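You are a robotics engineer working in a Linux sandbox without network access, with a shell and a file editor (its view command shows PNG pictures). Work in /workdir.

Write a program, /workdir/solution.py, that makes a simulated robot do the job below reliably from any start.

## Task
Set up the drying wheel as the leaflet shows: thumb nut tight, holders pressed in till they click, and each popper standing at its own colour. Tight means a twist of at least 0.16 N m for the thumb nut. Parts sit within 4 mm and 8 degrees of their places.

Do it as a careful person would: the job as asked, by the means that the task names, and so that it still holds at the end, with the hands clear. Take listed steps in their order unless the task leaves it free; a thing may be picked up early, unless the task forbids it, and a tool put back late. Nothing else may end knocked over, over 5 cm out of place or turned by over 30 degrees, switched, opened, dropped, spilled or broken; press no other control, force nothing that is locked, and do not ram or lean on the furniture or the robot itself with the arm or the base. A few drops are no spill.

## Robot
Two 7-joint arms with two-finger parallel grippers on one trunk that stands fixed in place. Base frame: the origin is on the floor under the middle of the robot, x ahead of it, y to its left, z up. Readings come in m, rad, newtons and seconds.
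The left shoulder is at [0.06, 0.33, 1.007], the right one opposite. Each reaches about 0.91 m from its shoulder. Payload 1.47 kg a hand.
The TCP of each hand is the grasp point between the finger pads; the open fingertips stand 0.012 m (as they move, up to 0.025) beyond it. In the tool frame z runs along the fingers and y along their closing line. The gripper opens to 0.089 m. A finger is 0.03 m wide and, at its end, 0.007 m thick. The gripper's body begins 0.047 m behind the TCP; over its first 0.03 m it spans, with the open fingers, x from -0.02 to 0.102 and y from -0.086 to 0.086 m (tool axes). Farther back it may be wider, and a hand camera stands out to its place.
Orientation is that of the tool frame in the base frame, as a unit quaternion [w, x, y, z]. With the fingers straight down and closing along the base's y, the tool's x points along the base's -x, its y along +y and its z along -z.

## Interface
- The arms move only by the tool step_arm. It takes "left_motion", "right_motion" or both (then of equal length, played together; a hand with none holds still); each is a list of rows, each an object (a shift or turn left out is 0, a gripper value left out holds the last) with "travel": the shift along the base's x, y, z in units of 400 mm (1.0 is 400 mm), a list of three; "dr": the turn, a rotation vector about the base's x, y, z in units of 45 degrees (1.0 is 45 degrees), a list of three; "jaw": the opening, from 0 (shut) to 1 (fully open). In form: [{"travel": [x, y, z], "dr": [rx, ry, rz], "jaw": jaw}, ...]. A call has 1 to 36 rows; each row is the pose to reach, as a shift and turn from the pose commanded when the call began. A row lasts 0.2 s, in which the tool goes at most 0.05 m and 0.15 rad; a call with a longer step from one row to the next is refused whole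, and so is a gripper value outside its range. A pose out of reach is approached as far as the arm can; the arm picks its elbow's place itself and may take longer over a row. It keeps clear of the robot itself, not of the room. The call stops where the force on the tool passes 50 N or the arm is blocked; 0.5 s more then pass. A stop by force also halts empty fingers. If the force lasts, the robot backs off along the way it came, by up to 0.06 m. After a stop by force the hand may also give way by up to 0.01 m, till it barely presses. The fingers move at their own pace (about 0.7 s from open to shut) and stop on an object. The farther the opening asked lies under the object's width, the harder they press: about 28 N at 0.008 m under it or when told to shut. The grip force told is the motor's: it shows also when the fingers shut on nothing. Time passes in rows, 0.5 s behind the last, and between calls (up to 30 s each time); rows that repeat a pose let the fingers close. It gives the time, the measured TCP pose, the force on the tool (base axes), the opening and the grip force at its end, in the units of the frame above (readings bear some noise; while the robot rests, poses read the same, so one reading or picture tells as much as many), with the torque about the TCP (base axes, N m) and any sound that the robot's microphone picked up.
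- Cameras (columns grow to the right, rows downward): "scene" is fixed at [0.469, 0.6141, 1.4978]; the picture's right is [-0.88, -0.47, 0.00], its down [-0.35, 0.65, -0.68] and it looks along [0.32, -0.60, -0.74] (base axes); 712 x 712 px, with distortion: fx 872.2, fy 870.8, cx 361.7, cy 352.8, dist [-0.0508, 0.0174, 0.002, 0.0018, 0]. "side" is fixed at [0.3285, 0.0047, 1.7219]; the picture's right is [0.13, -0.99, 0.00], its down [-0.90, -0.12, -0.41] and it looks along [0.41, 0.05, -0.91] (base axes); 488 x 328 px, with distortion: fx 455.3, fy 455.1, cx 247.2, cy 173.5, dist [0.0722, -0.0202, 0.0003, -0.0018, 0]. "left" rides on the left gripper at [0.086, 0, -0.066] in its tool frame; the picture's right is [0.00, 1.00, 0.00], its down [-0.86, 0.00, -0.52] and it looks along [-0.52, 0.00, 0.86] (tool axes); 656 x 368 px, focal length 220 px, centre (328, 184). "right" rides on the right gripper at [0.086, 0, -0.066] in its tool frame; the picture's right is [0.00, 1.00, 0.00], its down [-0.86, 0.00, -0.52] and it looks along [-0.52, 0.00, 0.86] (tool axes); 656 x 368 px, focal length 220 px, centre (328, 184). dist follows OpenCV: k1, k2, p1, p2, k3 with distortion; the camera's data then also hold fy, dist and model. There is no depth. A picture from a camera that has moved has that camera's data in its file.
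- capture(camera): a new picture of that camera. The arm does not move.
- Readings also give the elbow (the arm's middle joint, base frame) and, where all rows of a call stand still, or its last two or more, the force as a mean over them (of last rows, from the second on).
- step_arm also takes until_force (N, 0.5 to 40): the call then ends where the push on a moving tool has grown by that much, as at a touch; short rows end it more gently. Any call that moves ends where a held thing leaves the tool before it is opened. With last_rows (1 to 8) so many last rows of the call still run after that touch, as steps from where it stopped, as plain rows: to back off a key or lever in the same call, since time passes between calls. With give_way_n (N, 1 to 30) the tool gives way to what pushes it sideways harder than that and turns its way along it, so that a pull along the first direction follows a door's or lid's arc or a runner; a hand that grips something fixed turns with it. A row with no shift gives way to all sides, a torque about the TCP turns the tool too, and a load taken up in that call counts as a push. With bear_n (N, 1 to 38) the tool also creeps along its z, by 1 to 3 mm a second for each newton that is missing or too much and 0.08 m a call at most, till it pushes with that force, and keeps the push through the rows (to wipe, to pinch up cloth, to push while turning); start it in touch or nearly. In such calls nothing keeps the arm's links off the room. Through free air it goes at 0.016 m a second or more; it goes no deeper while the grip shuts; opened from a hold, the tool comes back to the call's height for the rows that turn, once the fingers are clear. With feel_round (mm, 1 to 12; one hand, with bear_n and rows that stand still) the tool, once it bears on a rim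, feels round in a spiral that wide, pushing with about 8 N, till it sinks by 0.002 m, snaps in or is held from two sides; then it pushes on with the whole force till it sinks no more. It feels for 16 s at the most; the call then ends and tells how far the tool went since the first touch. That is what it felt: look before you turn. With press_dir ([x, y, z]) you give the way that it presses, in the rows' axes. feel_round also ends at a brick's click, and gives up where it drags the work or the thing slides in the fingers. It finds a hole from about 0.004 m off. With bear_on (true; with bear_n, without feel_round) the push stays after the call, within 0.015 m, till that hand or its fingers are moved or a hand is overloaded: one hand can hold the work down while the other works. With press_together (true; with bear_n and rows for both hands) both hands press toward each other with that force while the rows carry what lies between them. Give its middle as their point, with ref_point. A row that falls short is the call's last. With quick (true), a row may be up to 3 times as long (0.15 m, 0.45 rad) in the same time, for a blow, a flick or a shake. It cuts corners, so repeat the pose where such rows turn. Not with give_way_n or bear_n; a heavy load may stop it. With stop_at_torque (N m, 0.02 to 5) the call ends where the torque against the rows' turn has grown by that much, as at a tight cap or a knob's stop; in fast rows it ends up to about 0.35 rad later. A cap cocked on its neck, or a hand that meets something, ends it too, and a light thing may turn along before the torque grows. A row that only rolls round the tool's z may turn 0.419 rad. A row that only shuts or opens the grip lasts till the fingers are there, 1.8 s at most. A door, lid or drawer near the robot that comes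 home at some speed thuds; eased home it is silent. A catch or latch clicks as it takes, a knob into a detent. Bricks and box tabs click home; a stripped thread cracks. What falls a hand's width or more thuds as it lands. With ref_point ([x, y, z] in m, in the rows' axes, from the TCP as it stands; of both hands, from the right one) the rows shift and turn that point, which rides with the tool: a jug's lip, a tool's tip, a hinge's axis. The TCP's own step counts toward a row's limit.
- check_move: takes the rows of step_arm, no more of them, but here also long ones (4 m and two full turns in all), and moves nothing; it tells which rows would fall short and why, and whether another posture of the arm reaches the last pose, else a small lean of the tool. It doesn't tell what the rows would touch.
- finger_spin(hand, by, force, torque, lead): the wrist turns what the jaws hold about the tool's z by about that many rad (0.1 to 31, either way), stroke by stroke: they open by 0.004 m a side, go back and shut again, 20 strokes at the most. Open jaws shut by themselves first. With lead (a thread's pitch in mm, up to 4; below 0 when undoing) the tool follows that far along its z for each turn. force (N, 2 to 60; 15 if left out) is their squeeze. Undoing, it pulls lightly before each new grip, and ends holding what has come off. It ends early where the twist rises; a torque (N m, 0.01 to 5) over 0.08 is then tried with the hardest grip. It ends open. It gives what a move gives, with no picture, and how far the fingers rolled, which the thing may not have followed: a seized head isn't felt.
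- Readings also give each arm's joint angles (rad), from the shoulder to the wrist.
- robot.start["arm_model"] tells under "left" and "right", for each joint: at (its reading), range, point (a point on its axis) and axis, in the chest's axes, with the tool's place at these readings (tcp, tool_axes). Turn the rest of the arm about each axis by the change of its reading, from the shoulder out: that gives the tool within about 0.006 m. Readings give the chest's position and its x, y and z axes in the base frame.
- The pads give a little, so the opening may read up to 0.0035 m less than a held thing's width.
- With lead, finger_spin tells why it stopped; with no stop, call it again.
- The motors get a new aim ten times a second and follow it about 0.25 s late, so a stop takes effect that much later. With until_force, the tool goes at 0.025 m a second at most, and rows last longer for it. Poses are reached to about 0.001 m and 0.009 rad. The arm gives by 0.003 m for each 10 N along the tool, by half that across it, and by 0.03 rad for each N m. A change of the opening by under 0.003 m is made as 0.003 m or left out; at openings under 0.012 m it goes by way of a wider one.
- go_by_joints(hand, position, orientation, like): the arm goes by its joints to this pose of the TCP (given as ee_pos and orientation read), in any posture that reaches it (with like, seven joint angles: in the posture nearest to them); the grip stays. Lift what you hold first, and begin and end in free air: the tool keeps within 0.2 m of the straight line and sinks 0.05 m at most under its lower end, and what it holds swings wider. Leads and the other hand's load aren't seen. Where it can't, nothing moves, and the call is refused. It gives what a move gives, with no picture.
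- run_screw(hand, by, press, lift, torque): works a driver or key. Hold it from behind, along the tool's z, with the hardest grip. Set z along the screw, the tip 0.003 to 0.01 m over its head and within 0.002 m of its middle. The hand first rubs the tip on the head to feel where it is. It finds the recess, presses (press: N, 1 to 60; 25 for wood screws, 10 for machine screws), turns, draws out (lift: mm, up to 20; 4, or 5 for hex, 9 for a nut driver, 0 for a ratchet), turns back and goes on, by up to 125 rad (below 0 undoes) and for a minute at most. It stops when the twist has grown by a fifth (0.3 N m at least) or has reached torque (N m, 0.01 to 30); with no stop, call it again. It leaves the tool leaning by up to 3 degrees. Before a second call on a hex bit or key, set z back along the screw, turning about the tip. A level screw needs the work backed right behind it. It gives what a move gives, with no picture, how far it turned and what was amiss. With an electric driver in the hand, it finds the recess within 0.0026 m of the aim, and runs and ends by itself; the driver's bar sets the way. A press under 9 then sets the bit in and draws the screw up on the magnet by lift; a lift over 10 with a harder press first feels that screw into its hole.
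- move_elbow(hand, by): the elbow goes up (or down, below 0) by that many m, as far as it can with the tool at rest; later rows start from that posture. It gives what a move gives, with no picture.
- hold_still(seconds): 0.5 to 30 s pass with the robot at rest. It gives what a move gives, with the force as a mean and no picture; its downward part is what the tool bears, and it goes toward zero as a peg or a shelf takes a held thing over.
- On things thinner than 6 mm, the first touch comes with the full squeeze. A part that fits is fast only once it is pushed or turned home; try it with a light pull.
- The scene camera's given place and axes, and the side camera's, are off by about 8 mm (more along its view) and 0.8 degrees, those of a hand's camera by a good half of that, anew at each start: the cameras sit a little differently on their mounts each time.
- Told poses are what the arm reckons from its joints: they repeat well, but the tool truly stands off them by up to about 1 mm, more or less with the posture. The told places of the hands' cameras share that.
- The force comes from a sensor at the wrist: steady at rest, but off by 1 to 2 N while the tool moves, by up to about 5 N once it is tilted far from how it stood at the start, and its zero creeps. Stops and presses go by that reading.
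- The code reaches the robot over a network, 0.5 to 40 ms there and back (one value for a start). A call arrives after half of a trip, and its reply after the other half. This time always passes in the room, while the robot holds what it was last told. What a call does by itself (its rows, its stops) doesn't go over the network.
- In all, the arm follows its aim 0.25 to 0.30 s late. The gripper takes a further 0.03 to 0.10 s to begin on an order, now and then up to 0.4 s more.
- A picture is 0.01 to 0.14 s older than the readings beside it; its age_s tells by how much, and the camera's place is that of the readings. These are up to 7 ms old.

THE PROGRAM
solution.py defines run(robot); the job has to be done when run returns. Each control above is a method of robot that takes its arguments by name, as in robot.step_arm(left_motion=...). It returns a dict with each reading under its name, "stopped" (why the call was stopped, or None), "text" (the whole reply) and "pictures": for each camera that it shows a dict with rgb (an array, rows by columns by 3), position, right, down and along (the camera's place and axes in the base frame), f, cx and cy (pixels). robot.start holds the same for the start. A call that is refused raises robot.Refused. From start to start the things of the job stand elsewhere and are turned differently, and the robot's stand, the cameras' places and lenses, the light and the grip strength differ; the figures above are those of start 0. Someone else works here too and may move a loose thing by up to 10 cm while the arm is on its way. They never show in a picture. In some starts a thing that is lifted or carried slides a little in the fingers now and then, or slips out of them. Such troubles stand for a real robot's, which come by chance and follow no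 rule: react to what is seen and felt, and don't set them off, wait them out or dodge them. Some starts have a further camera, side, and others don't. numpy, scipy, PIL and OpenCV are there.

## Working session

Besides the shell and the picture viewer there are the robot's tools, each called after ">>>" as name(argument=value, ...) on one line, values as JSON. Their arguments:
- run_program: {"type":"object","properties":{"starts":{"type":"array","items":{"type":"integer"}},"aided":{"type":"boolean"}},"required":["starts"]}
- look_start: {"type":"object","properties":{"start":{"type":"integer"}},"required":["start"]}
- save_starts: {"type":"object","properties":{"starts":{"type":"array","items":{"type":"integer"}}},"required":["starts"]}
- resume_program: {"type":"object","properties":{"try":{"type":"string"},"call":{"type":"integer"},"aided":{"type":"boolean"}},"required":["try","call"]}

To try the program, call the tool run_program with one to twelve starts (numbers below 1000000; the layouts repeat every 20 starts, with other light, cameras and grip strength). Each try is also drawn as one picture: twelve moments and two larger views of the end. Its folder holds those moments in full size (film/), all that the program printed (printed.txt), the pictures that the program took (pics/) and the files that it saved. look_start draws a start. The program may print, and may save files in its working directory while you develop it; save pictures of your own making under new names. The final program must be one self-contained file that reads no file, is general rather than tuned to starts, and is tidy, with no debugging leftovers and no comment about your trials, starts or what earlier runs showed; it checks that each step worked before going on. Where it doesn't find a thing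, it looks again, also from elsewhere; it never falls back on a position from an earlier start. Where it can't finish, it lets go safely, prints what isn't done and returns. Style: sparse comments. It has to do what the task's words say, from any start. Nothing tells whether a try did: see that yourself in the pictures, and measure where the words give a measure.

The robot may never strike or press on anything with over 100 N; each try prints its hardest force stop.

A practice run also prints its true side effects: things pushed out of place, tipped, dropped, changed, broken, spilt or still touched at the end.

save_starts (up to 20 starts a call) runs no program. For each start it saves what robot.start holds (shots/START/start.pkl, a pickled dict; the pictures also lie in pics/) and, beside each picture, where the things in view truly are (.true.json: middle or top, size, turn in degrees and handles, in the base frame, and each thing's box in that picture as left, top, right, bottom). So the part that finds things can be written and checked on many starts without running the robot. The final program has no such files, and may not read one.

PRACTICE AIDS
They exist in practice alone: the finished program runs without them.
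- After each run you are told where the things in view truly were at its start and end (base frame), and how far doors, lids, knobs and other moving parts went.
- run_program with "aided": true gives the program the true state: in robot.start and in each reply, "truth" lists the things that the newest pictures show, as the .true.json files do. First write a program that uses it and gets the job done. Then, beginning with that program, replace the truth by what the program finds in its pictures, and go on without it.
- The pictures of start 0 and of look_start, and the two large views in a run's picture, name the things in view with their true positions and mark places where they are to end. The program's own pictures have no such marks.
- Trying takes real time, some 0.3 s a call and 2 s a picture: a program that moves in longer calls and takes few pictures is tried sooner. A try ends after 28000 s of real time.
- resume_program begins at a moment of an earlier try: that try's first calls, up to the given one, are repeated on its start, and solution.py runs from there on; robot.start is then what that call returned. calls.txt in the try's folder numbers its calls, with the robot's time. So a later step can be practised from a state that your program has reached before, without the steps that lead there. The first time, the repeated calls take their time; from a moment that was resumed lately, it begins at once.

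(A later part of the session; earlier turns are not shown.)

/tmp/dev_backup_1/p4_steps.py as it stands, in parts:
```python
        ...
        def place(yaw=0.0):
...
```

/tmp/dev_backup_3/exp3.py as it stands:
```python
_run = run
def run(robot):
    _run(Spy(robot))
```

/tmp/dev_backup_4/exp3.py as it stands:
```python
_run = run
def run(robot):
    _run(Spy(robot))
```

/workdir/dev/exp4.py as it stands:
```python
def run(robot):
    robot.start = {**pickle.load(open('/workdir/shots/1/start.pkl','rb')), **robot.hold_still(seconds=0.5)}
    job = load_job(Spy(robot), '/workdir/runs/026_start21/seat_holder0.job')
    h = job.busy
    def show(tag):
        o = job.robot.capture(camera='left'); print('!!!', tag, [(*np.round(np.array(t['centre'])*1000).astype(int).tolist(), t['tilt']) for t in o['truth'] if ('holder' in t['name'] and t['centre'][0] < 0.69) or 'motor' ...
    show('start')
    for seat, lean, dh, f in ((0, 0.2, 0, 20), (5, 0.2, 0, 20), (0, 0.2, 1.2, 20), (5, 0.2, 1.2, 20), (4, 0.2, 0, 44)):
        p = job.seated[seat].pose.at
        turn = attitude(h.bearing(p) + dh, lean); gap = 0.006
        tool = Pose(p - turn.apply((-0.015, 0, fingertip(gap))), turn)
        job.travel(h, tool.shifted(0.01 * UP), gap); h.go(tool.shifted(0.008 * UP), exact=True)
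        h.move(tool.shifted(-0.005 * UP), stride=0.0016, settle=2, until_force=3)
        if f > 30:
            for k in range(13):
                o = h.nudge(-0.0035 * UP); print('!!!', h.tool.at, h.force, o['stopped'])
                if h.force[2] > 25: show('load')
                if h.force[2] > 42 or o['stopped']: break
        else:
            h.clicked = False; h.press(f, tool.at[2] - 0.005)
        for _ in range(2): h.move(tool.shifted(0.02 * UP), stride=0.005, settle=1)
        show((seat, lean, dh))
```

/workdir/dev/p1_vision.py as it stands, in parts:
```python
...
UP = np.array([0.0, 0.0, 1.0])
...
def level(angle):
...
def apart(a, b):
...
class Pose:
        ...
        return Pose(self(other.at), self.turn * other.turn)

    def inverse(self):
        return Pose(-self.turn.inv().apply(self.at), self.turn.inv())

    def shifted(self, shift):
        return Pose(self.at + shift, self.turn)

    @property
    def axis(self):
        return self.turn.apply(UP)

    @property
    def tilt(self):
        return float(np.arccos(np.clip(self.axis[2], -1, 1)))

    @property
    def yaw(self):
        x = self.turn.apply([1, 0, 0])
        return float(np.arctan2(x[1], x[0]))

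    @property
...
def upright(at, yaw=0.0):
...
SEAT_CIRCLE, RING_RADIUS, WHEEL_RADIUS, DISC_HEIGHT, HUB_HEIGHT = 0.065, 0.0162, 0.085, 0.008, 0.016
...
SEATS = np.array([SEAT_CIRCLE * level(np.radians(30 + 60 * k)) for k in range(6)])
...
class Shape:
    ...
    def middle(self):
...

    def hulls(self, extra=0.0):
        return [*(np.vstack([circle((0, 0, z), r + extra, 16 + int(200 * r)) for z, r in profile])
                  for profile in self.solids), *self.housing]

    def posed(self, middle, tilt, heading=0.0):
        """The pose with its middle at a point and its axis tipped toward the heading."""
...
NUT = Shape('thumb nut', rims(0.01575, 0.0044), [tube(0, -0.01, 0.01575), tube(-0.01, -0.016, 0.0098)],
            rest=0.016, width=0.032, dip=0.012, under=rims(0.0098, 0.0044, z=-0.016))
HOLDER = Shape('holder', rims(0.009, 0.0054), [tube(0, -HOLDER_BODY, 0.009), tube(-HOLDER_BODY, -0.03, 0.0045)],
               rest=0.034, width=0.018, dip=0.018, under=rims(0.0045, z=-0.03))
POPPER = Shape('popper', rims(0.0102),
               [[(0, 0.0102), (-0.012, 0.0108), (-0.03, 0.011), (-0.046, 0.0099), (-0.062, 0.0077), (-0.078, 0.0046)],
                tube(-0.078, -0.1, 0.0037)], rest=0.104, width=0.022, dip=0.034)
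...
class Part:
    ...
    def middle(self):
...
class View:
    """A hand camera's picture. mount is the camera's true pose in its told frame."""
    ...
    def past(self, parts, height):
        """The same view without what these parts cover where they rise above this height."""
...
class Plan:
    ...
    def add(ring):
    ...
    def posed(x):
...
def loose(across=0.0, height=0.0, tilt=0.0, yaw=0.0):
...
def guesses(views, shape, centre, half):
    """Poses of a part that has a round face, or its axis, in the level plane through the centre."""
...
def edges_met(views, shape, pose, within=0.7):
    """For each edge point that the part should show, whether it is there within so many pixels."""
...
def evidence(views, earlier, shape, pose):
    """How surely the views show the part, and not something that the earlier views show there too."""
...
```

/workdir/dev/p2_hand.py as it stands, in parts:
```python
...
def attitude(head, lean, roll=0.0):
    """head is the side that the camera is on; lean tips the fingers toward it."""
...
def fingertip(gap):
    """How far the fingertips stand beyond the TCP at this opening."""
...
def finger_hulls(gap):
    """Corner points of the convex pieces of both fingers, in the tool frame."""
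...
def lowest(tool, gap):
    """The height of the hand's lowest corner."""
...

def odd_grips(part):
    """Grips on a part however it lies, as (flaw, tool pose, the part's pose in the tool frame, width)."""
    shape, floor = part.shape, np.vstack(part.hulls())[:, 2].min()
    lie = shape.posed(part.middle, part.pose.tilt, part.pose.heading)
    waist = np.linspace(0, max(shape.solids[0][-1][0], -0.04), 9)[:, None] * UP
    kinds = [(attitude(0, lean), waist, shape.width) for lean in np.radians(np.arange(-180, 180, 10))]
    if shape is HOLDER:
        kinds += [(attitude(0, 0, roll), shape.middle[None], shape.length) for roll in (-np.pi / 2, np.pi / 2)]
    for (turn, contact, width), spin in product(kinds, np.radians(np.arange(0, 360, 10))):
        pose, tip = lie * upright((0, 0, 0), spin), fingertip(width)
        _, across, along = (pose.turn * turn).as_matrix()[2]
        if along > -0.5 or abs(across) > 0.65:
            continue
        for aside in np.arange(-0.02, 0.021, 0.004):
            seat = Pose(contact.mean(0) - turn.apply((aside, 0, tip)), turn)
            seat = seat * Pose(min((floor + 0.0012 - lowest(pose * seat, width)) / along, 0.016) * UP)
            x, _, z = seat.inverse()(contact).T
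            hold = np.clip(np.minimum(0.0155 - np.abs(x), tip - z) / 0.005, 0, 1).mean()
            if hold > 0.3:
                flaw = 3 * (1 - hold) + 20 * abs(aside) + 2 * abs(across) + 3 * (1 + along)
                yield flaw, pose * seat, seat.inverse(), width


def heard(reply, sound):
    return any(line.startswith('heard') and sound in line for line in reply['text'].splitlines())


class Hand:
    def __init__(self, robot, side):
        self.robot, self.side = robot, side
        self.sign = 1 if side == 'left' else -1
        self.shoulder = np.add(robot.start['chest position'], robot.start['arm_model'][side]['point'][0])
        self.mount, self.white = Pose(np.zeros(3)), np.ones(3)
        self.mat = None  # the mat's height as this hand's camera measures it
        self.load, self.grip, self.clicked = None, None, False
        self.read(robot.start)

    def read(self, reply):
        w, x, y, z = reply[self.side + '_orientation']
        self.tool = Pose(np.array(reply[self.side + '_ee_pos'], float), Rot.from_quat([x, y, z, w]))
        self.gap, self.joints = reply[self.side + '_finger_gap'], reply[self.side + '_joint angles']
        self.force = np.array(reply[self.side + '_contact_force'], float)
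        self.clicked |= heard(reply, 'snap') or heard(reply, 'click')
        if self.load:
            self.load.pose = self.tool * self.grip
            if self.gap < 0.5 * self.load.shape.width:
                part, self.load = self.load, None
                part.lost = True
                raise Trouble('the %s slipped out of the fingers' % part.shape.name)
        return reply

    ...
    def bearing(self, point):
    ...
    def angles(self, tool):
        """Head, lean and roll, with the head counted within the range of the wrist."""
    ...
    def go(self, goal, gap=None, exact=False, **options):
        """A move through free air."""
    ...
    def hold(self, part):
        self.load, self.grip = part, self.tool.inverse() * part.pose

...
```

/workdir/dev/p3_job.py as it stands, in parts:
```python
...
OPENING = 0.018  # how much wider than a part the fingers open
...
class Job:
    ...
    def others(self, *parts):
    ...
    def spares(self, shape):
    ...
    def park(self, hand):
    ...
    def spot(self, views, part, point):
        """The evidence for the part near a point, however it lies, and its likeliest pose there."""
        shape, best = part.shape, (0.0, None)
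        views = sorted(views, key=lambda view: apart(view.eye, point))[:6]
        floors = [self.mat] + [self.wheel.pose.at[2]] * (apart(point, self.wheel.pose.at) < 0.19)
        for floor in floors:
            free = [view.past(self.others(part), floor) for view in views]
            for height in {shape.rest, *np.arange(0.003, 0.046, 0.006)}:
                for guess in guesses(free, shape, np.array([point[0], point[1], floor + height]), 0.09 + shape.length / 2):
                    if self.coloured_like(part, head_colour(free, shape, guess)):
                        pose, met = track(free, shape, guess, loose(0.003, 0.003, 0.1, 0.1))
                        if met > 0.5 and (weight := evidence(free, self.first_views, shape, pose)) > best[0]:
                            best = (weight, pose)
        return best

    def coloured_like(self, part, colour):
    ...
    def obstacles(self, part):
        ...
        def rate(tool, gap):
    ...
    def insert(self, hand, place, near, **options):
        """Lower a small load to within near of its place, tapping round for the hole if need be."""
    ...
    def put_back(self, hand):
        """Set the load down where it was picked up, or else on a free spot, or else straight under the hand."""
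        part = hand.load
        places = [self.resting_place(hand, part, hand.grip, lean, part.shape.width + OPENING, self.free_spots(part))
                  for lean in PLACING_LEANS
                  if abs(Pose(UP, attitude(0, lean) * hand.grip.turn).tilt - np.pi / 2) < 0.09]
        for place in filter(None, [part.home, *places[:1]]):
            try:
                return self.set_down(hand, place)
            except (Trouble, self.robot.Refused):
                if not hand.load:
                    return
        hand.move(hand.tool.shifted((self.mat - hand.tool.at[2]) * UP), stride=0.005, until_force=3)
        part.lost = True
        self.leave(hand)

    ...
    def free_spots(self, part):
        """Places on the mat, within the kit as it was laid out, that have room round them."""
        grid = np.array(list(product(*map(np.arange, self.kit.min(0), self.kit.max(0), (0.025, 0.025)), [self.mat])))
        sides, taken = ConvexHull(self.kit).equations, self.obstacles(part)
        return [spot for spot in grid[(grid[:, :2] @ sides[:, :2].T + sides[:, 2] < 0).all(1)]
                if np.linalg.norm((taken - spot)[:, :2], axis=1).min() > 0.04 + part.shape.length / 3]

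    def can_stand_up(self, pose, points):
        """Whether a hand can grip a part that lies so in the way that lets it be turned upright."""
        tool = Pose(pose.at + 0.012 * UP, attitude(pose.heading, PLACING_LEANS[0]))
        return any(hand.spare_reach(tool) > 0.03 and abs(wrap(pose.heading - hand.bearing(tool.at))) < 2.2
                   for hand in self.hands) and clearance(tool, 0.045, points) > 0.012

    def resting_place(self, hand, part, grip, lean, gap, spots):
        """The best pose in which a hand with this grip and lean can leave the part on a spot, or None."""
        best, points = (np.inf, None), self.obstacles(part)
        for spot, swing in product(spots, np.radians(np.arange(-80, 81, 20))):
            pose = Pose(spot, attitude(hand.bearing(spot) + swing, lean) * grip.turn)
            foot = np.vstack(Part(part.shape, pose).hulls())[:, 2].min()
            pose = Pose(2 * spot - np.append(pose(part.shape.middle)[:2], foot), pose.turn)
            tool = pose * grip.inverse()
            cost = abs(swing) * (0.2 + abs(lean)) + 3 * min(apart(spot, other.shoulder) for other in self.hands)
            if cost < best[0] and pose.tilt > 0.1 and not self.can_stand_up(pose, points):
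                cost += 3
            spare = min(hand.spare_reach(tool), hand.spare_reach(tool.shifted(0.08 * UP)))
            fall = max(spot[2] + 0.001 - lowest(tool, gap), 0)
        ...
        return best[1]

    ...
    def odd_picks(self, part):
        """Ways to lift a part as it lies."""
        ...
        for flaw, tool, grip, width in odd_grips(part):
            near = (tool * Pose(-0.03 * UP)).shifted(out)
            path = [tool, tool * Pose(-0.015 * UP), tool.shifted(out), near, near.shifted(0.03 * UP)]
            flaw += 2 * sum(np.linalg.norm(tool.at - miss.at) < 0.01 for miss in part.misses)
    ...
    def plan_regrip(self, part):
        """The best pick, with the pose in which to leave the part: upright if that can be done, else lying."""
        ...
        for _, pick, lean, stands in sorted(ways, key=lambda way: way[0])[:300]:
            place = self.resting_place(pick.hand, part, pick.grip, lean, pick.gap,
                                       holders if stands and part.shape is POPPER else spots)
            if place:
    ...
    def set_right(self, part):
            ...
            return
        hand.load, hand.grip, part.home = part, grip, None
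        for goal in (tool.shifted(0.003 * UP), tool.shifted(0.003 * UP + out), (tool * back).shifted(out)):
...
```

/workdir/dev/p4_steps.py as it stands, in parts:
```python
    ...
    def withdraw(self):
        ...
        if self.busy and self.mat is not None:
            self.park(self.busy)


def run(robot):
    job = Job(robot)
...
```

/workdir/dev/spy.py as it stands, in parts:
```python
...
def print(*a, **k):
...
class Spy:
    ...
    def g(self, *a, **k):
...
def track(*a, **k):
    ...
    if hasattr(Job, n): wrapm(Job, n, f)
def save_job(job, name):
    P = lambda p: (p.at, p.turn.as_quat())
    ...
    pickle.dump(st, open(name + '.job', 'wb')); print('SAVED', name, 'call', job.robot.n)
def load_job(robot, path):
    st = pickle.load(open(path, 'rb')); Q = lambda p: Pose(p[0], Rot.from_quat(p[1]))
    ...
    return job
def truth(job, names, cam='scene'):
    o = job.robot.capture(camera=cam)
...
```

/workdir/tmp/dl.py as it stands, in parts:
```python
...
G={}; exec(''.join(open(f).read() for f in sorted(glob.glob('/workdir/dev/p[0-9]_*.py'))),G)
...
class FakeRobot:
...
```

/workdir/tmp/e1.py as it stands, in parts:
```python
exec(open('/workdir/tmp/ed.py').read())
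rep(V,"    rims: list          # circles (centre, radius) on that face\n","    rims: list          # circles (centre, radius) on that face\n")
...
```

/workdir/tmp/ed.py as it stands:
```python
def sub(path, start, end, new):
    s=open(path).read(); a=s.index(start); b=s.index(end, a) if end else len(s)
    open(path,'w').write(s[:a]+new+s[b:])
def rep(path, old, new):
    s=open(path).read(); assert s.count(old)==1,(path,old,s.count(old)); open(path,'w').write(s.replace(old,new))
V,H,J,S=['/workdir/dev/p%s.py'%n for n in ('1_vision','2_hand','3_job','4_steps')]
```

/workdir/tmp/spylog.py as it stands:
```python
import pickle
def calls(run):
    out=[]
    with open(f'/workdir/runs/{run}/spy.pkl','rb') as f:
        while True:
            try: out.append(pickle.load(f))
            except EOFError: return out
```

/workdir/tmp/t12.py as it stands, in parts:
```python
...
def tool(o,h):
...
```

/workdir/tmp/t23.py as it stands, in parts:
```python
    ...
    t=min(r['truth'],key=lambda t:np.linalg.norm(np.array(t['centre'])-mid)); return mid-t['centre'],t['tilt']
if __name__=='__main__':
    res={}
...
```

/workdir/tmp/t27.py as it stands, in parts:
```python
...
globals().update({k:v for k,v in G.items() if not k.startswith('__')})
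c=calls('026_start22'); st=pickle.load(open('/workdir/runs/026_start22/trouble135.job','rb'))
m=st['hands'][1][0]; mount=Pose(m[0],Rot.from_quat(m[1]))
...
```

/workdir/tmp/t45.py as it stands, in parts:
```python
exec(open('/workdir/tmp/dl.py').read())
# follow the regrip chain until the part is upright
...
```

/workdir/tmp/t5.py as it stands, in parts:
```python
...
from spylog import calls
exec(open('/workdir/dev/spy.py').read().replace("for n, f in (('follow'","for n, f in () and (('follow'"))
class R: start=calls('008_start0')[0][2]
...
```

```bash
cd /workdir; cat > tmp/t47.py <<'E'
import sys,numpy as np,cv2
sys.path.insert(0,'/workdir/tmp')
from spylog import calls
C=calls('035_start23'); ims=[C[i][2]['pictures'][C[i][1]['camera']]['rgb'] for i in (132,135)]
C=calls('037_start22'); n=[i for i in range(1,14) if C[i][0]=='capture']; ims+=[C[i][2]['pictures'][C[i][1]['camera']]['rgb'] for i in (n[0],n[-1])]
im=np.vstack([np.hstack(ims[:2]),np.hstack(ims[2:])]); cv2.imwrite('/workdir/tmp/a.png',im[...,::-1])
E
python3 tmp/t47.py; cut -c1-200 runs/035_start23/log.txt | grep -v "follow wheel" | sed -n 140,165p
```

```text
!!! Trouble: the popper slipped out of the fingers call 416
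  TRUTH [('eel', 676, 25, 823, -92, 0), ('lar', 676, 25, 839, -116, 0), ('per', 731, -10, 879, 103, 0), ('per', 736, 56, 879, 152, 3), ('per', 714, 97, 759, -91, 86), ('per', 567, 4, 759, -178, 86), (
SAVED trouble417 call 417
=== stand_popper 0 call 417
LOCATE popper call 417
  spot 8.9 [566.5, 6.8, 759.3] tilt 86 head -87
  located [566.5, 6.8, 759.3] tilt 86 head -87 call 432
    true popper [567.0, 4.0, 759.0] 86
REGRIP popper [566.5, 6.8, 759.3] tilt 86 head -87 | cost 6.1 left [-83.8, -15.3, 10.3] gap 40.0 mid [-40.2, 0.0, 35.1] -> [620.7, 59.0, 877.2] tilt 0 head 1 [-25.8, 70.0, 0.0]
  #435 follow popper True met 0.92 [568.3, -44.3, 762.7] d [-0.5, -1.3, -0.4] yaw -73.9 tilt 86.1
  #446 load popper met 0.91 d(tool) [-0.9, -0.1, 1.1] rot [-0.2, -0.3, -0.5] gap 0.0218 ('ERR', [-0.6, -0.3, 0.7], 1)
  #446 follow holder False met 0.00 [620.8, 59.4, 841.8] d [0.0, 0.0, 0.0] yaw -0.4 tilt 0.1
  #449 l 1511.5 {'until_force': 3} [0.6034, 0.0679, 0.9388] F [0.4, 0.7, -0.1] M [-0.03, 0.07, -0.16] gap 0.0218 TOUCH 11 
  lower -> 11.2
  #452 l 1517.7 {'until_force': 2.5} [0.6036, 0.0678, 0.9266] F [0.5, 0.0, 1.6] M [-0.03, 0.06, -0.11] gap 0.0218 TOUCH 18 
  lower -> -1.0
PLAN popper [621.7, 59.2, 925.8] -> [618.2, -5.9, 927.1] cost 0.00 left [0.0, -25.7, -31.0]
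  #457 follow popper True met 0.65 [622.6, 59.4, 925.9] d [1.0, 0.1, 0.1] yaw -25.9 tilt 0.3
  #461 follow popper True met 0.55 [622.7, 58.9, 926.1] d [0.1, -0.4, 0.2] yaw -25.9 tilt 0.3
  #467 load popper met 0.76 d(tool) [0.5, 0.4, -0.1] rot [0.1, -1.3, -0.0] gap 0.0218 ('ERR', [0.3, -0.0, 0.4], 1)
  #467 follow holder True met 0.82 [618.0, -4.9, 840.9] d [0.1, 0.1, -0.0] yaw -0.9 tilt 0.1
  #470 l 1543.0 {'until_force': 3} [0.6184, -0.0049, 0.9167] F [-0.3, -0.3, 1.8] M [0.08, -0.07, -0.03] gap 0.0218 TOUCH 20 
  lower -> -0.2
  #473 lean 0 [0.4, -0.4]
SAVED stand_popper0 call 473
!!! ok stand_popper (0,) calls 403 473
```

View /workdir/tmp/a.png

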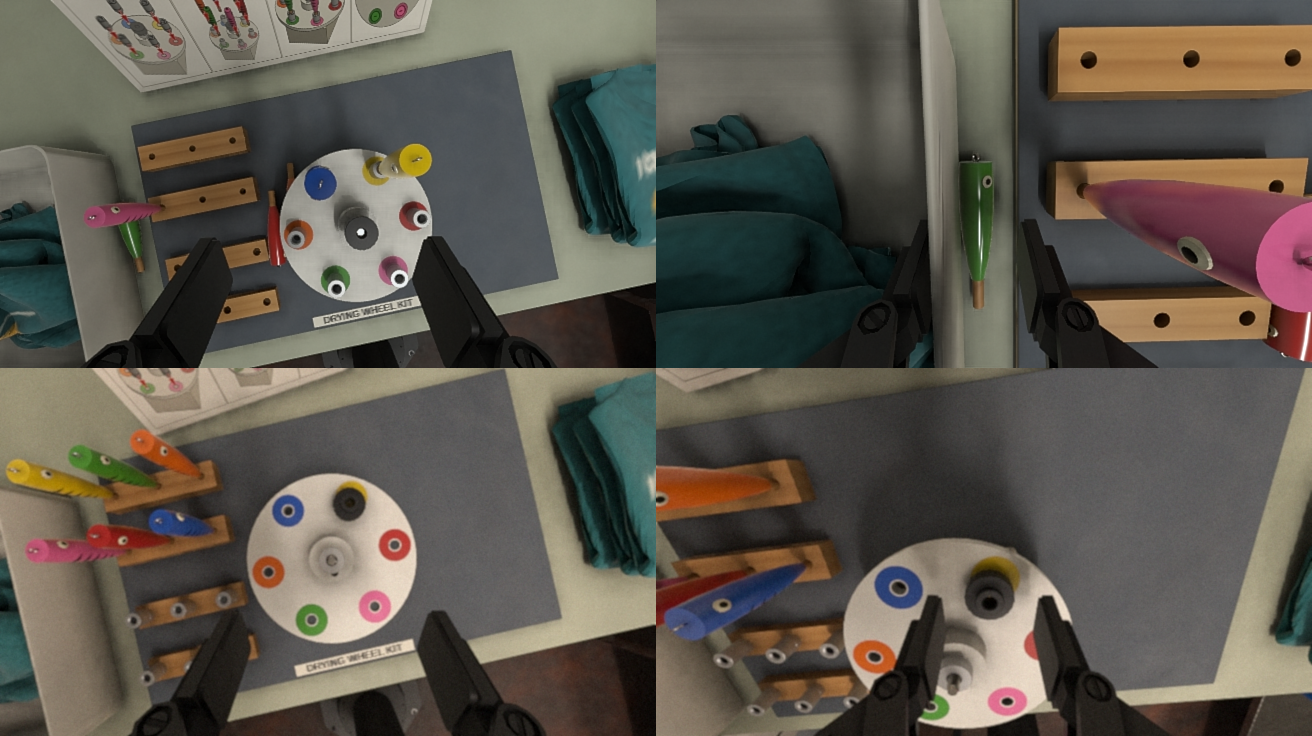

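```bash
cd /workdir; cat > /tmp/e.py <<'E'
exec(open('/workdir/tmp/ed.py').read())
rep(V,"    def hulls(self, extra=0.0):\n        return [*(np.vstack","""    def girth(self, heights):
        \"\"\"The diameter at these heights.\"\"\"
        return 2 * np.interp(heights, *np.vstack(self.solids)[::-1].T)

    def hulls(self, extra=0.0):
        return [*(np.vstack""")
sub(H,"def odd_grips","def heard","""def odd_grips(part):
    \"\"\"Grips on a part however it lies, as (flaw, tool pose, the part's pose in the tool frame, width).\"\"\"
    shape, floor = part.shape, np.vstack(part.hulls())[:, 2].min()
    lie = shape.posed(part.middle, part.pose.tilt, part.pose.heading)
    spine = np.arange(-0.0005, -shape.length, -0.001)[:, None] * UP
    girths, enough = shape.girth(spine[:, 2]), min(-shape.solids[0][-1][0], 0.02)
    stations = np.arange(-min(-shape.solids[0][-1][0], 0.04) / 2, -shape.length, -0.035)
    kinds = [(attitude(0, lean), z * UP, float(shape.girth(z)))
             for lean, z in product(np.radians(np.arange(-180, 180, 10)), stations)]
    if shape is HOLDER:
        kinds += [(attitude(0, 0, roll), shape.middle, shape.length) for roll in (-np.pi / 2, np.pi / 2)]
    for (turn, station, width), spin in product(kinds, np.radians(np.arange(0, 360, 10))):
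        pose, tip = lie * upright((0, 0, 0), spin), fingertip(width)
        _, across, along = (pose.turn * turn).as_matrix()[2]
        if along > -0.4 or abs(across) > 0.55:
            continue
        for aside in np.arange(-0.024, 0.025, 0.004):
            seat = Pose(station - turn.apply((aside, 0, tip)), turn)
            seat = seat * Pose(min((floor + 0.0012 - lowest(pose * seat, width)) / along, 0.016) * UP)
            x, _, z = seat.inverse()(spine).T
            depth = np.clip(np.minimum(0.0155 - np.abs(x), tip - z) / 0.004, 0, 1)
            girth = girths[depth > 0].max(initial=0)
            hold = min(0.001 * depth[girths > girth - 0.002].sum() / enough, depth.max())
            if hold > 0.25:
                flaw = 3 * (1 - hold) + 20 * abs(aside) + 2 * abs(across) + 3 * (1 + along) - 20 * station[2]
                yield flaw, pose * seat, seat.inverse(), width if width > shape.width + 0.003 else girth


""")
rep(H,"self.load, self.grip, self.clicked = None, None, False","self.load, self.grip, self.grip_gap, self.clicked = None, None, 0.0, False")
rep(H,"if self.gap < 0.5 * self.load.shape.width:","if self.gap < 0.5 * self.grip_gap:")
rep(H,"self.load, self.grip = part, self.tool.inverse() * part.pose","self.load, self.grip, self.grip_gap = part, self.tool.inverse() * part.pose, self.gap")
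rep(J,"hand.load, hand.grip, part.home = part, grip, None","part.pose, part.home = hand.tool * grip, None\n        hand.hold(part)")
rep(J,"""            near = (tool * Pose(-0.03 * UP)).shifted(out)
""","""            if np.isinf(rate(tool, width + 0.005)):
                continue
            near = (tool * Pose(-0.03 * UP)).shifted(out)
""")
rep(J,"""            place = self.resting_place(pick.hand, part, pick.grip, lean, pick.gap,
                                       holders if stands and part.shape is POPPER else spots)""",
"""            place = self.resting_place(pick.hand, part, pick.grip, lean,
                                       holders if stands and part.shape is POPPER else spots)""")
rep(J,"def resting_place(self, hand, part, grip, lean, gap, spots):","def resting_place(self, hand, part, grip, lean, spots):")
rep(J,"best, points = (np.inf, None), self.obstacles(part)","best, points, gap = (np.inf, None), self.obstacles(part), part.shape.width + OPENING")
rep(J,"lean, part.shape.width + OPENING, self.free_spots(part))","lean, self.free_spots(part))")
E
python3 /tmp/e.py; cat > tmp/t48.py <<'E'
exec(open('/workdir/tmp/dl.py').read())
# synthetic poppers in the lane, with k poppers already on the wheel
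G2=dict(G); src=open('/workdir/dev/spy.py').read(); G['pickle']=pickle; G['sys']=sys
exec(src[src.index('def save_job'):src.index('def truth')],G)
def job_at(name): return G['load_job'](FakeRobot(),'/workdir/runs/026_start23/%s.job'%name)
names=['seat_holder0','stand_popper3','stand_popper2','stand_popper4','stand_popper1','stand_popper5']; order=[3,2,4,1,5,0]
if __name__=='__main__':
  jobs={k:job_at(names[k]) for k in (0,2,5)}
  for x,y,h in [(0.7175,0.0975,174),(0.6848,0.1294,175),(0.68,0.093,0),(0.69,0.131,0),(0.75,0.131,180),(0.76,0.131,0),(0.66,0.093,180),(0.745,0.03,90),(0.745,0.03,-90),(0.70,0.2,90),(0.776,0.2,-90),(0.62,0.2,90)][int(sys.argv[1])::2]:
    for k,job in jobs.items():
        part=job.popper_for[order[k]]; part.pose=POPPER.posed((x,y,job.mat+0.0095),np.radians(86),np.radians(h)); t0=time.time()
        s='(%.0f %.0f) head %d, %d standing: '%(x*1e3,y*1e3,h,k)
        try:
            (c,hand,tool,grip,width,gap),place=job.plan_regrip(part)
            s+='%.1f %s pick %s w %.0f gap %.0f at %.0f -> %s tilt %.0f head %.0f tool %s'%(c,hand.side,np.degrees(hand.angles(tool)).round(),width*1e3,gap*1e3,1000*grip.inverse()((0,0,0.017))[2],(place(POPPER.middle)*1000).round(),np.degrees(place.tilt),np.degrees(place.heading),np.degrees(hand.angles(place*grip.inverse())).round())
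        except Trouble as e: s+='NONE (%d picks)'%len(list(job.odd_picks(part)))
        print(s,'%.0fs'%(time.time()-t0),flush=True)
E
(python3 tmp/t48.py 0 > /tmp/a.txt 2>&1 &) ; python3 tmp/t48.py 1; sleep 15; cat /tmp/a.txt
```

```text
(685 129) head 175, 0 standing: 9.8 left pick [-27.  64.  23.] w 22 gap 40 at -26 -> [621.  59. 877.] tilt 0 head 127 tool [-106.  -20.    0.] 1s
(685 129) head 175, 2 standing: 9.8 left pick [-27.  64.  23.] w 22 gap 40 at -26 -> [621.  59. 877.] tilt 0 head 127 tool [-106.  -20.    0.] 1s
(685 129) head 175, 5 standing: 10.3 right pick [-27.  64.  23.] w 22 gap 40 at -26 -> [619.  -6. 877.] tilt 0 head 0 tool [-50. -20.   0.] 1s
(690 131) head 0, 0 standing: 8.4 left pick [ -0.   4. -20.] w 22 gap 27 at -43 -> [ 611. -160.  763.] tilt 80 head -42 tool [-42.  10.   0.] 2s
(690 131) head 0, 2 standing: 8.5 left pick [ -0.   4. -20.] w 22 gap 27 at -43 -> [ 611. -160.  763.] tilt 80 head -42 tool [-42.  10.   0.] 2s
(690 131) head 0, 5 standing: 7.6 left pick [-180.   -4.   20.] w 22 gap 32 at -32 -> [ 611. -135.  761.] tilt 90 head 140 tool [-40.  -0.   0.] 2s
(760 131) head 0, 0 standing: 7.9 left pick [-180.   -4.    0.] w 22 gap 40 at -44 -> [ 611. -160.  769.] tilt 100 head 138 tool [-42.  10.   0.] 1s
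(760 131) head 0, 2 standing: 3.3 left pick [ 0. 14.  0.] w 22 gap 32 at -33 -> [ 611. -135.  761.] tilt 90 head -40 tool [-40.  10.   0.] 1s
(760 131) head 0, 5 standing: 3.3 left pick [ 0. 14.  0.] w 22 gap 32 at -33 -> [ 611. -135.  761.] tilt 90 head -40 tool [-40.  10.   0.] 2s
(745 30) head 90, 0 standing: NONE (0 picks) 2s
(745 30) head 90, 2 standing: NONE (0 picks) 2s
(745 30) head 90, 5 standing: NONE (0 picks) 2s
(700 200) head 90, 0 standing: 3.8 left pick [90.  4.  0.] w 7 gap 17 at -94 -> [ 611. -160.  761.] tilt 90 head -42 tool [-42.  -0.   0.] 2s
(700 200) head 90, 2 standing: 3.8 left pick [90.  4.  0.] w 7 gap 17 at -94 -> [ 611. -160.  761.] tilt 90 head -42 tool [-42.  -0.   0.] 2s
(700 200) head 90, 5 standing: 4.1 left pick [ 86. -16. -10.] w 22 gap 32 at -14 -> [619.  -6. 877.] tilt 0 head 0 tool [-11.  70.   0.] 6s
(620 200) head 90, 0 standing: 7.8 left pick [ 98. -35.  12.] w 22 gap 27 at -13 -> [621.  59. 877.] tilt 0 head -13 tool [-26.  50.   0.] 4s
(620 200) head 90, 2 standing: 7.8 left pick [ 98. -35.  12.] w 22 gap 27 at -13 -> [621.  59. 877.] tilt 0 head 0 tool [-26.  50.   0.] 4s
(620 200) head 90, 5 standing: 7.8 left pick [ 98. -35.  12.] w 22 gap 27 at -13 -> [619.  -6. 877.] tilt 0 head 174 tool [-11.  50.   0.] 4s
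(718 98) head 174, 0 standing: NONE (0 picks) 2s
(718 98) head 174, 2 standing: NONE (0 picks) 2s
(718 98) head 174, 5 standing: NONE (0 picks) 2s
(680 93) head 0, 0 standing: NONE (0 picks) 2s
(680 93) head 0, 2 standing: NONE (0 picks) 2s
(680 93) head 0, 5 standing: NONE (0 picks) 2s
(750 131) head 180, 0 standing: 7.7 left pick [  3.   5. -20.] w 22 gap 27 at -3 -> [ 611. -160.  761.] tilt 90 head 138 tool [-42.  10.   0.] 1s
(750 131) head 180, 2 standing: 7.7 left pick [  3.   5. -20.] w 22 gap 27 at -3 -> [ 611. -160.  761.] tilt 90 head 138 tool [-42.  10.   0.] 1s
(750 131) head 180, 5 standing: 5.2 left pick [ -0.  -4. -30.] w 22 gap 40 at -4 -> [ 611. -160.  761.] tilt 90 head 138 tool [-42.  -0.   0.] 2s
(660 93) head 180, 0 standing: 11.5 left pick [-0. 66.  0.] w 21 gap 26 at -4 -> [621.  59. 877.] tilt 0 head 127 tool [-106.  -20.    0.] 1s
(660 93) head 180, 2 standing: 10.6 left pick [ 15.  55. -17.] w 21 gap 26 at -5 -> [ 611. -160.  761.] tilt 90 head 138 tool [-42.  60.   0.] 1s
(660 93) head 180, 5 standing: 10.6 left pick [ 15.  55. -17.] w 21 gap 26 at -5 -> [ 611. -160.  761.] tilt 90 head 138 tool [-42.  60.   0.] 1s
(745 30) head -90, 0 standing: NONE (0 picks) 2s
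(745 30) head -90, 2 standing: NONE (0 picks) 2s
(745 30) head -90, 5 standing: NONE (0 picks) 2s
(776 200) head -90, 0 standing: NONE (0 picks) 2s
(776 200) head -90, 2 standing: NONE (2 picks) 2s
(776 200) head -90, 5 standing: 7.2 left pick [-92.  14.  10.] w 22 gap 27 at -21 -> [ 611. -135.  761.] tilt 90 head -40 tool [-40.  10.   0.] 1s
```

```bash
cd /workdir; cat > tmp/t49.py <<'E'
exec(open('/workdir/tmp/dl.py').read())
sys.path.insert(0,'/workdir/tmp'); from spylog import calls
src=open('/workdir/dev/spy.py').read(); G['pickle']=pickle; G['sys']=sys
exec(src[src.index('def save_job'):src.index('def truth')],G)
job=G['load_job'](FakeRobot(),'/workdir/runs/026_start22/trouble135.job'); C=calls('037_start22')
def view(i):
    side=C[i][1]['camera']; L=next(C[j][2] for j in range(i,-1,-1) if side+'_orientation' in C[j][2]); h=job.hands[side=='left']; h.read(L)
    return View(C[i][2]['pictures'][side],h.mount,h.white,[h.tool(x) for x in finger_hulls(h.gap)])
nut,=job.spares(NUT)
for rng,c in ((range(1,11),(0.7225,-0.004,0.8275)),(range(11,14),(0.7225,-0.004,0.8275)),(range(88,100),(0.675,0.025,0.851))):
    vs=[view(i).past(job.others(nut),0.843 if c[2]>0.84 else 0.82) for i in rng if C[i][0]=='capture']
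    for tilt,dz in ((0,-0.006),(0,0),(np.pi,0)):
        p,met=track(vs,NUT,NUT.posed(np.add(c,(0,0,dz)),tilt),loose(0.003,0.003,0.1,0.1))
        print(len(vs),tilt,dz,p(NUT.middle)*1000,'met %.2f ev %.1f'%(met,evidence(vs,job.first_views,NUT,p)),len(edges_met(vs,NUT,p)))
vs=[view(i) for i in range(1,11) if C[i][0]=='capture']; nut.pose=upright((0.675,0.024,0.835))
for h in (0.009,0.015,0.016):
    print(h,[( (g(NUT.middle)*1000).round().tolist(),round(np.degrees(g.tilt))) for g in guesses([v.past(job.others(nut),0.82) for v in vs],NUT,np.array([0.675,0.024,0.82+h]),0.098)][:6])
E
python3 tmp/t49.py
```

```text
5 0 -0.006 [722.9  -5.1 821.9] met 0.59 ev 3.6 387
5 0 0 [722.8  -5.  822.6] met 0.65 ev 4.0 397
5 3.141592653589793 0 [722.7  -5.  829.2] met 0.63 ev 3.3 588
1 0 -0.006 [722.   -4.9 821.5] met 0.74 ev 3.0 89
1 0 0 [722.6  -5.  822.6] met 0.72 ev 2.8 90
1 3.141592653589793 0 [721.8  -4.9 827.4] met 0.64 ev 3.0 144
6 0 -0.006 [674.4  23.4 846.3] met 0.71 ev 3.9 309
6 0 0 [674.4  23.4 846.4] met 0.72 ev 3.8 314
6 3.141592653589793 0 [674.4  23.6 852.5] met 0.58 ev 3.0 505
0.009 [([723.0, -6.0, 821.0], 0), ([674.0, -41.0, 821.0], 0), ([676.0, 89.0, 821.0], 0), ([677.0, 88.0, 821.0], 180), ([619.0, 57.0, 821.0], 180), ([731.0, 55.0, 821.0], 180)]
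0.015 [([723.0, -5.0, 827.0], 0), ([616.0, 55.0, 827.0], 0), ([677.0, 92.0, 827.0], 0), ([723.0, -5.0, 827.0], 180), ([674.0, -39.0, 827.0], 180), ([676.0, 87.0, 827.0], 180)]
0.016 [([723.0, -5.0, 828.0], 0), ([616.0, 55.0, 828.0], 0), ([677.0, 92.0, 828.0], 0), ([723.0, -5.0, 828.0], 180), ([674.0, -39.0, 828.0], 180), ([676.0, 87.0, 828.0], 180)]
```

```bash
cd /workdir; cat > /tmp/e.py <<'E'
exec(open('/workdir/tmp/ed.py').read())
rep(J,"""                        if met > 0.5 and (weight := evidence(free, self.first_views, shape, pose)) > best[0]:
                            best = (weight, pose)
        return best
""","""                        if met > 0.5 and not self.sunk(Part(shape, pose)):
                            found.append((evidence(free, self.first_views, shape, pose), pose))
        return max(found, key=lambda item: item[0])

    def within_kit(self, point):
        sides = ConvexHull(self.kit).equations
        return (sides[:, :2] @ point[:2] + sides[:, 2] < 0).all()

    def sunk(self, part):
        \"\"\"Whether a part posed so would reach down into the wheel or the mat.\"\"\"
        disc = self.wheel.pose.at
        if apart(part.middle, disc) < WHEEL_RADIUS and part.middle[2] > disc[2] and part.foot < disc[2] - 0.003:
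            return all(apart(part.middle, seat) > 0.005 for seat in self.wheel.pose(SEATS))
        return self.within_kit(part.middle) and part.foot < self.mat - 0.003
""")
rep(J,"shape, best = part.shape, (0.0, None)\n        views = sorted","shape, found = part.shape, [(0.0, None)]\n        views = sorted")
rep(V,"    def hulls(self, extra=0.0):\n        return [self.pose(hull)","""    @property
    def foot(self):
        return np.vstack(self.hulls())[:, 2].min()

    def hulls(self, extra=0.0):
        return [self.pose(hull)""")
rep(H,"shape, floor = part.shape, np.vstack(part.hulls())[:, 2].min()","shape, floor = part.shape, part.foot")
sub(J,"        sides, taken = ConvexHull","    def can_stand_up","""        taken = self.obstacles(part)
        return [spot for spot in grid
                if self.within_kit(spot) and np.hypot(*(taken - spot).T[:2]).min() > 0.04 + part.shape.length / 3]

""")
rep(J,"""            pose = Pose(spot, attitude(hand.bearing(spot) + swing, lean) * grip.turn)
            foot = np.vstack(Part(part.shape, pose).hulls())[:, 2].min()
            pose = Pose(2 * spot - np.append(pose(part.shape.middle)[:2], foot), pose.turn)
""","""            turned = Part(part.shape, Pose(np.zeros(3), attitude(hand.bearing(spot) + swing, lean) * grip.turn))
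            pose = turned.pose.shifted(spot - np.append(turned.middle[:2], turned.foot))
""")
rep(S,"""            self.park(self.busy)
""","""            self.park(self.busy)
            for hand in self.hands:
                hand.go(hand.tool.shifted(-0.12 * level(hand.bearing(hand.tool.at))))
""")
E
python3 /tmp/e.py; cat >> tmp/t49.py <<'E'
r=job.spot(vs,nut,np.array([0.675,0.024,0.835])); print(r[0],r[1](NUT.middle),np.degrees(r[1].tilt))
E
python3 tmp/t49.py | tail -1; python3 tmp/t45.py 19 24; ./build.sh dev/spy.py dev/exp3.py
```

```text
3.51485167768413 [ 0.7 -0.   0.8] 178.68025434076375
19 holder [633. 123. 758.] tilt 92 head -174: 
      left pick [-84.  10.   2.] w 30 -> [ 610. -110.  758.] tilt 90 head -149 tool [-59.  -0.   0.]
      left pick [-149.  -20.    0.] w 18 -> [ 610. -160.  765.] tilt 0 head -47 tool [-42.  70.   0.] 3s
24 popper [742. -27. 759.] tilt 85 head -101: 
      right pick [79. 65.  0.] w 22 -> [618.  -7. 876.] tilt 0 head 0 tool [-50. -20.   0.] 2s
```

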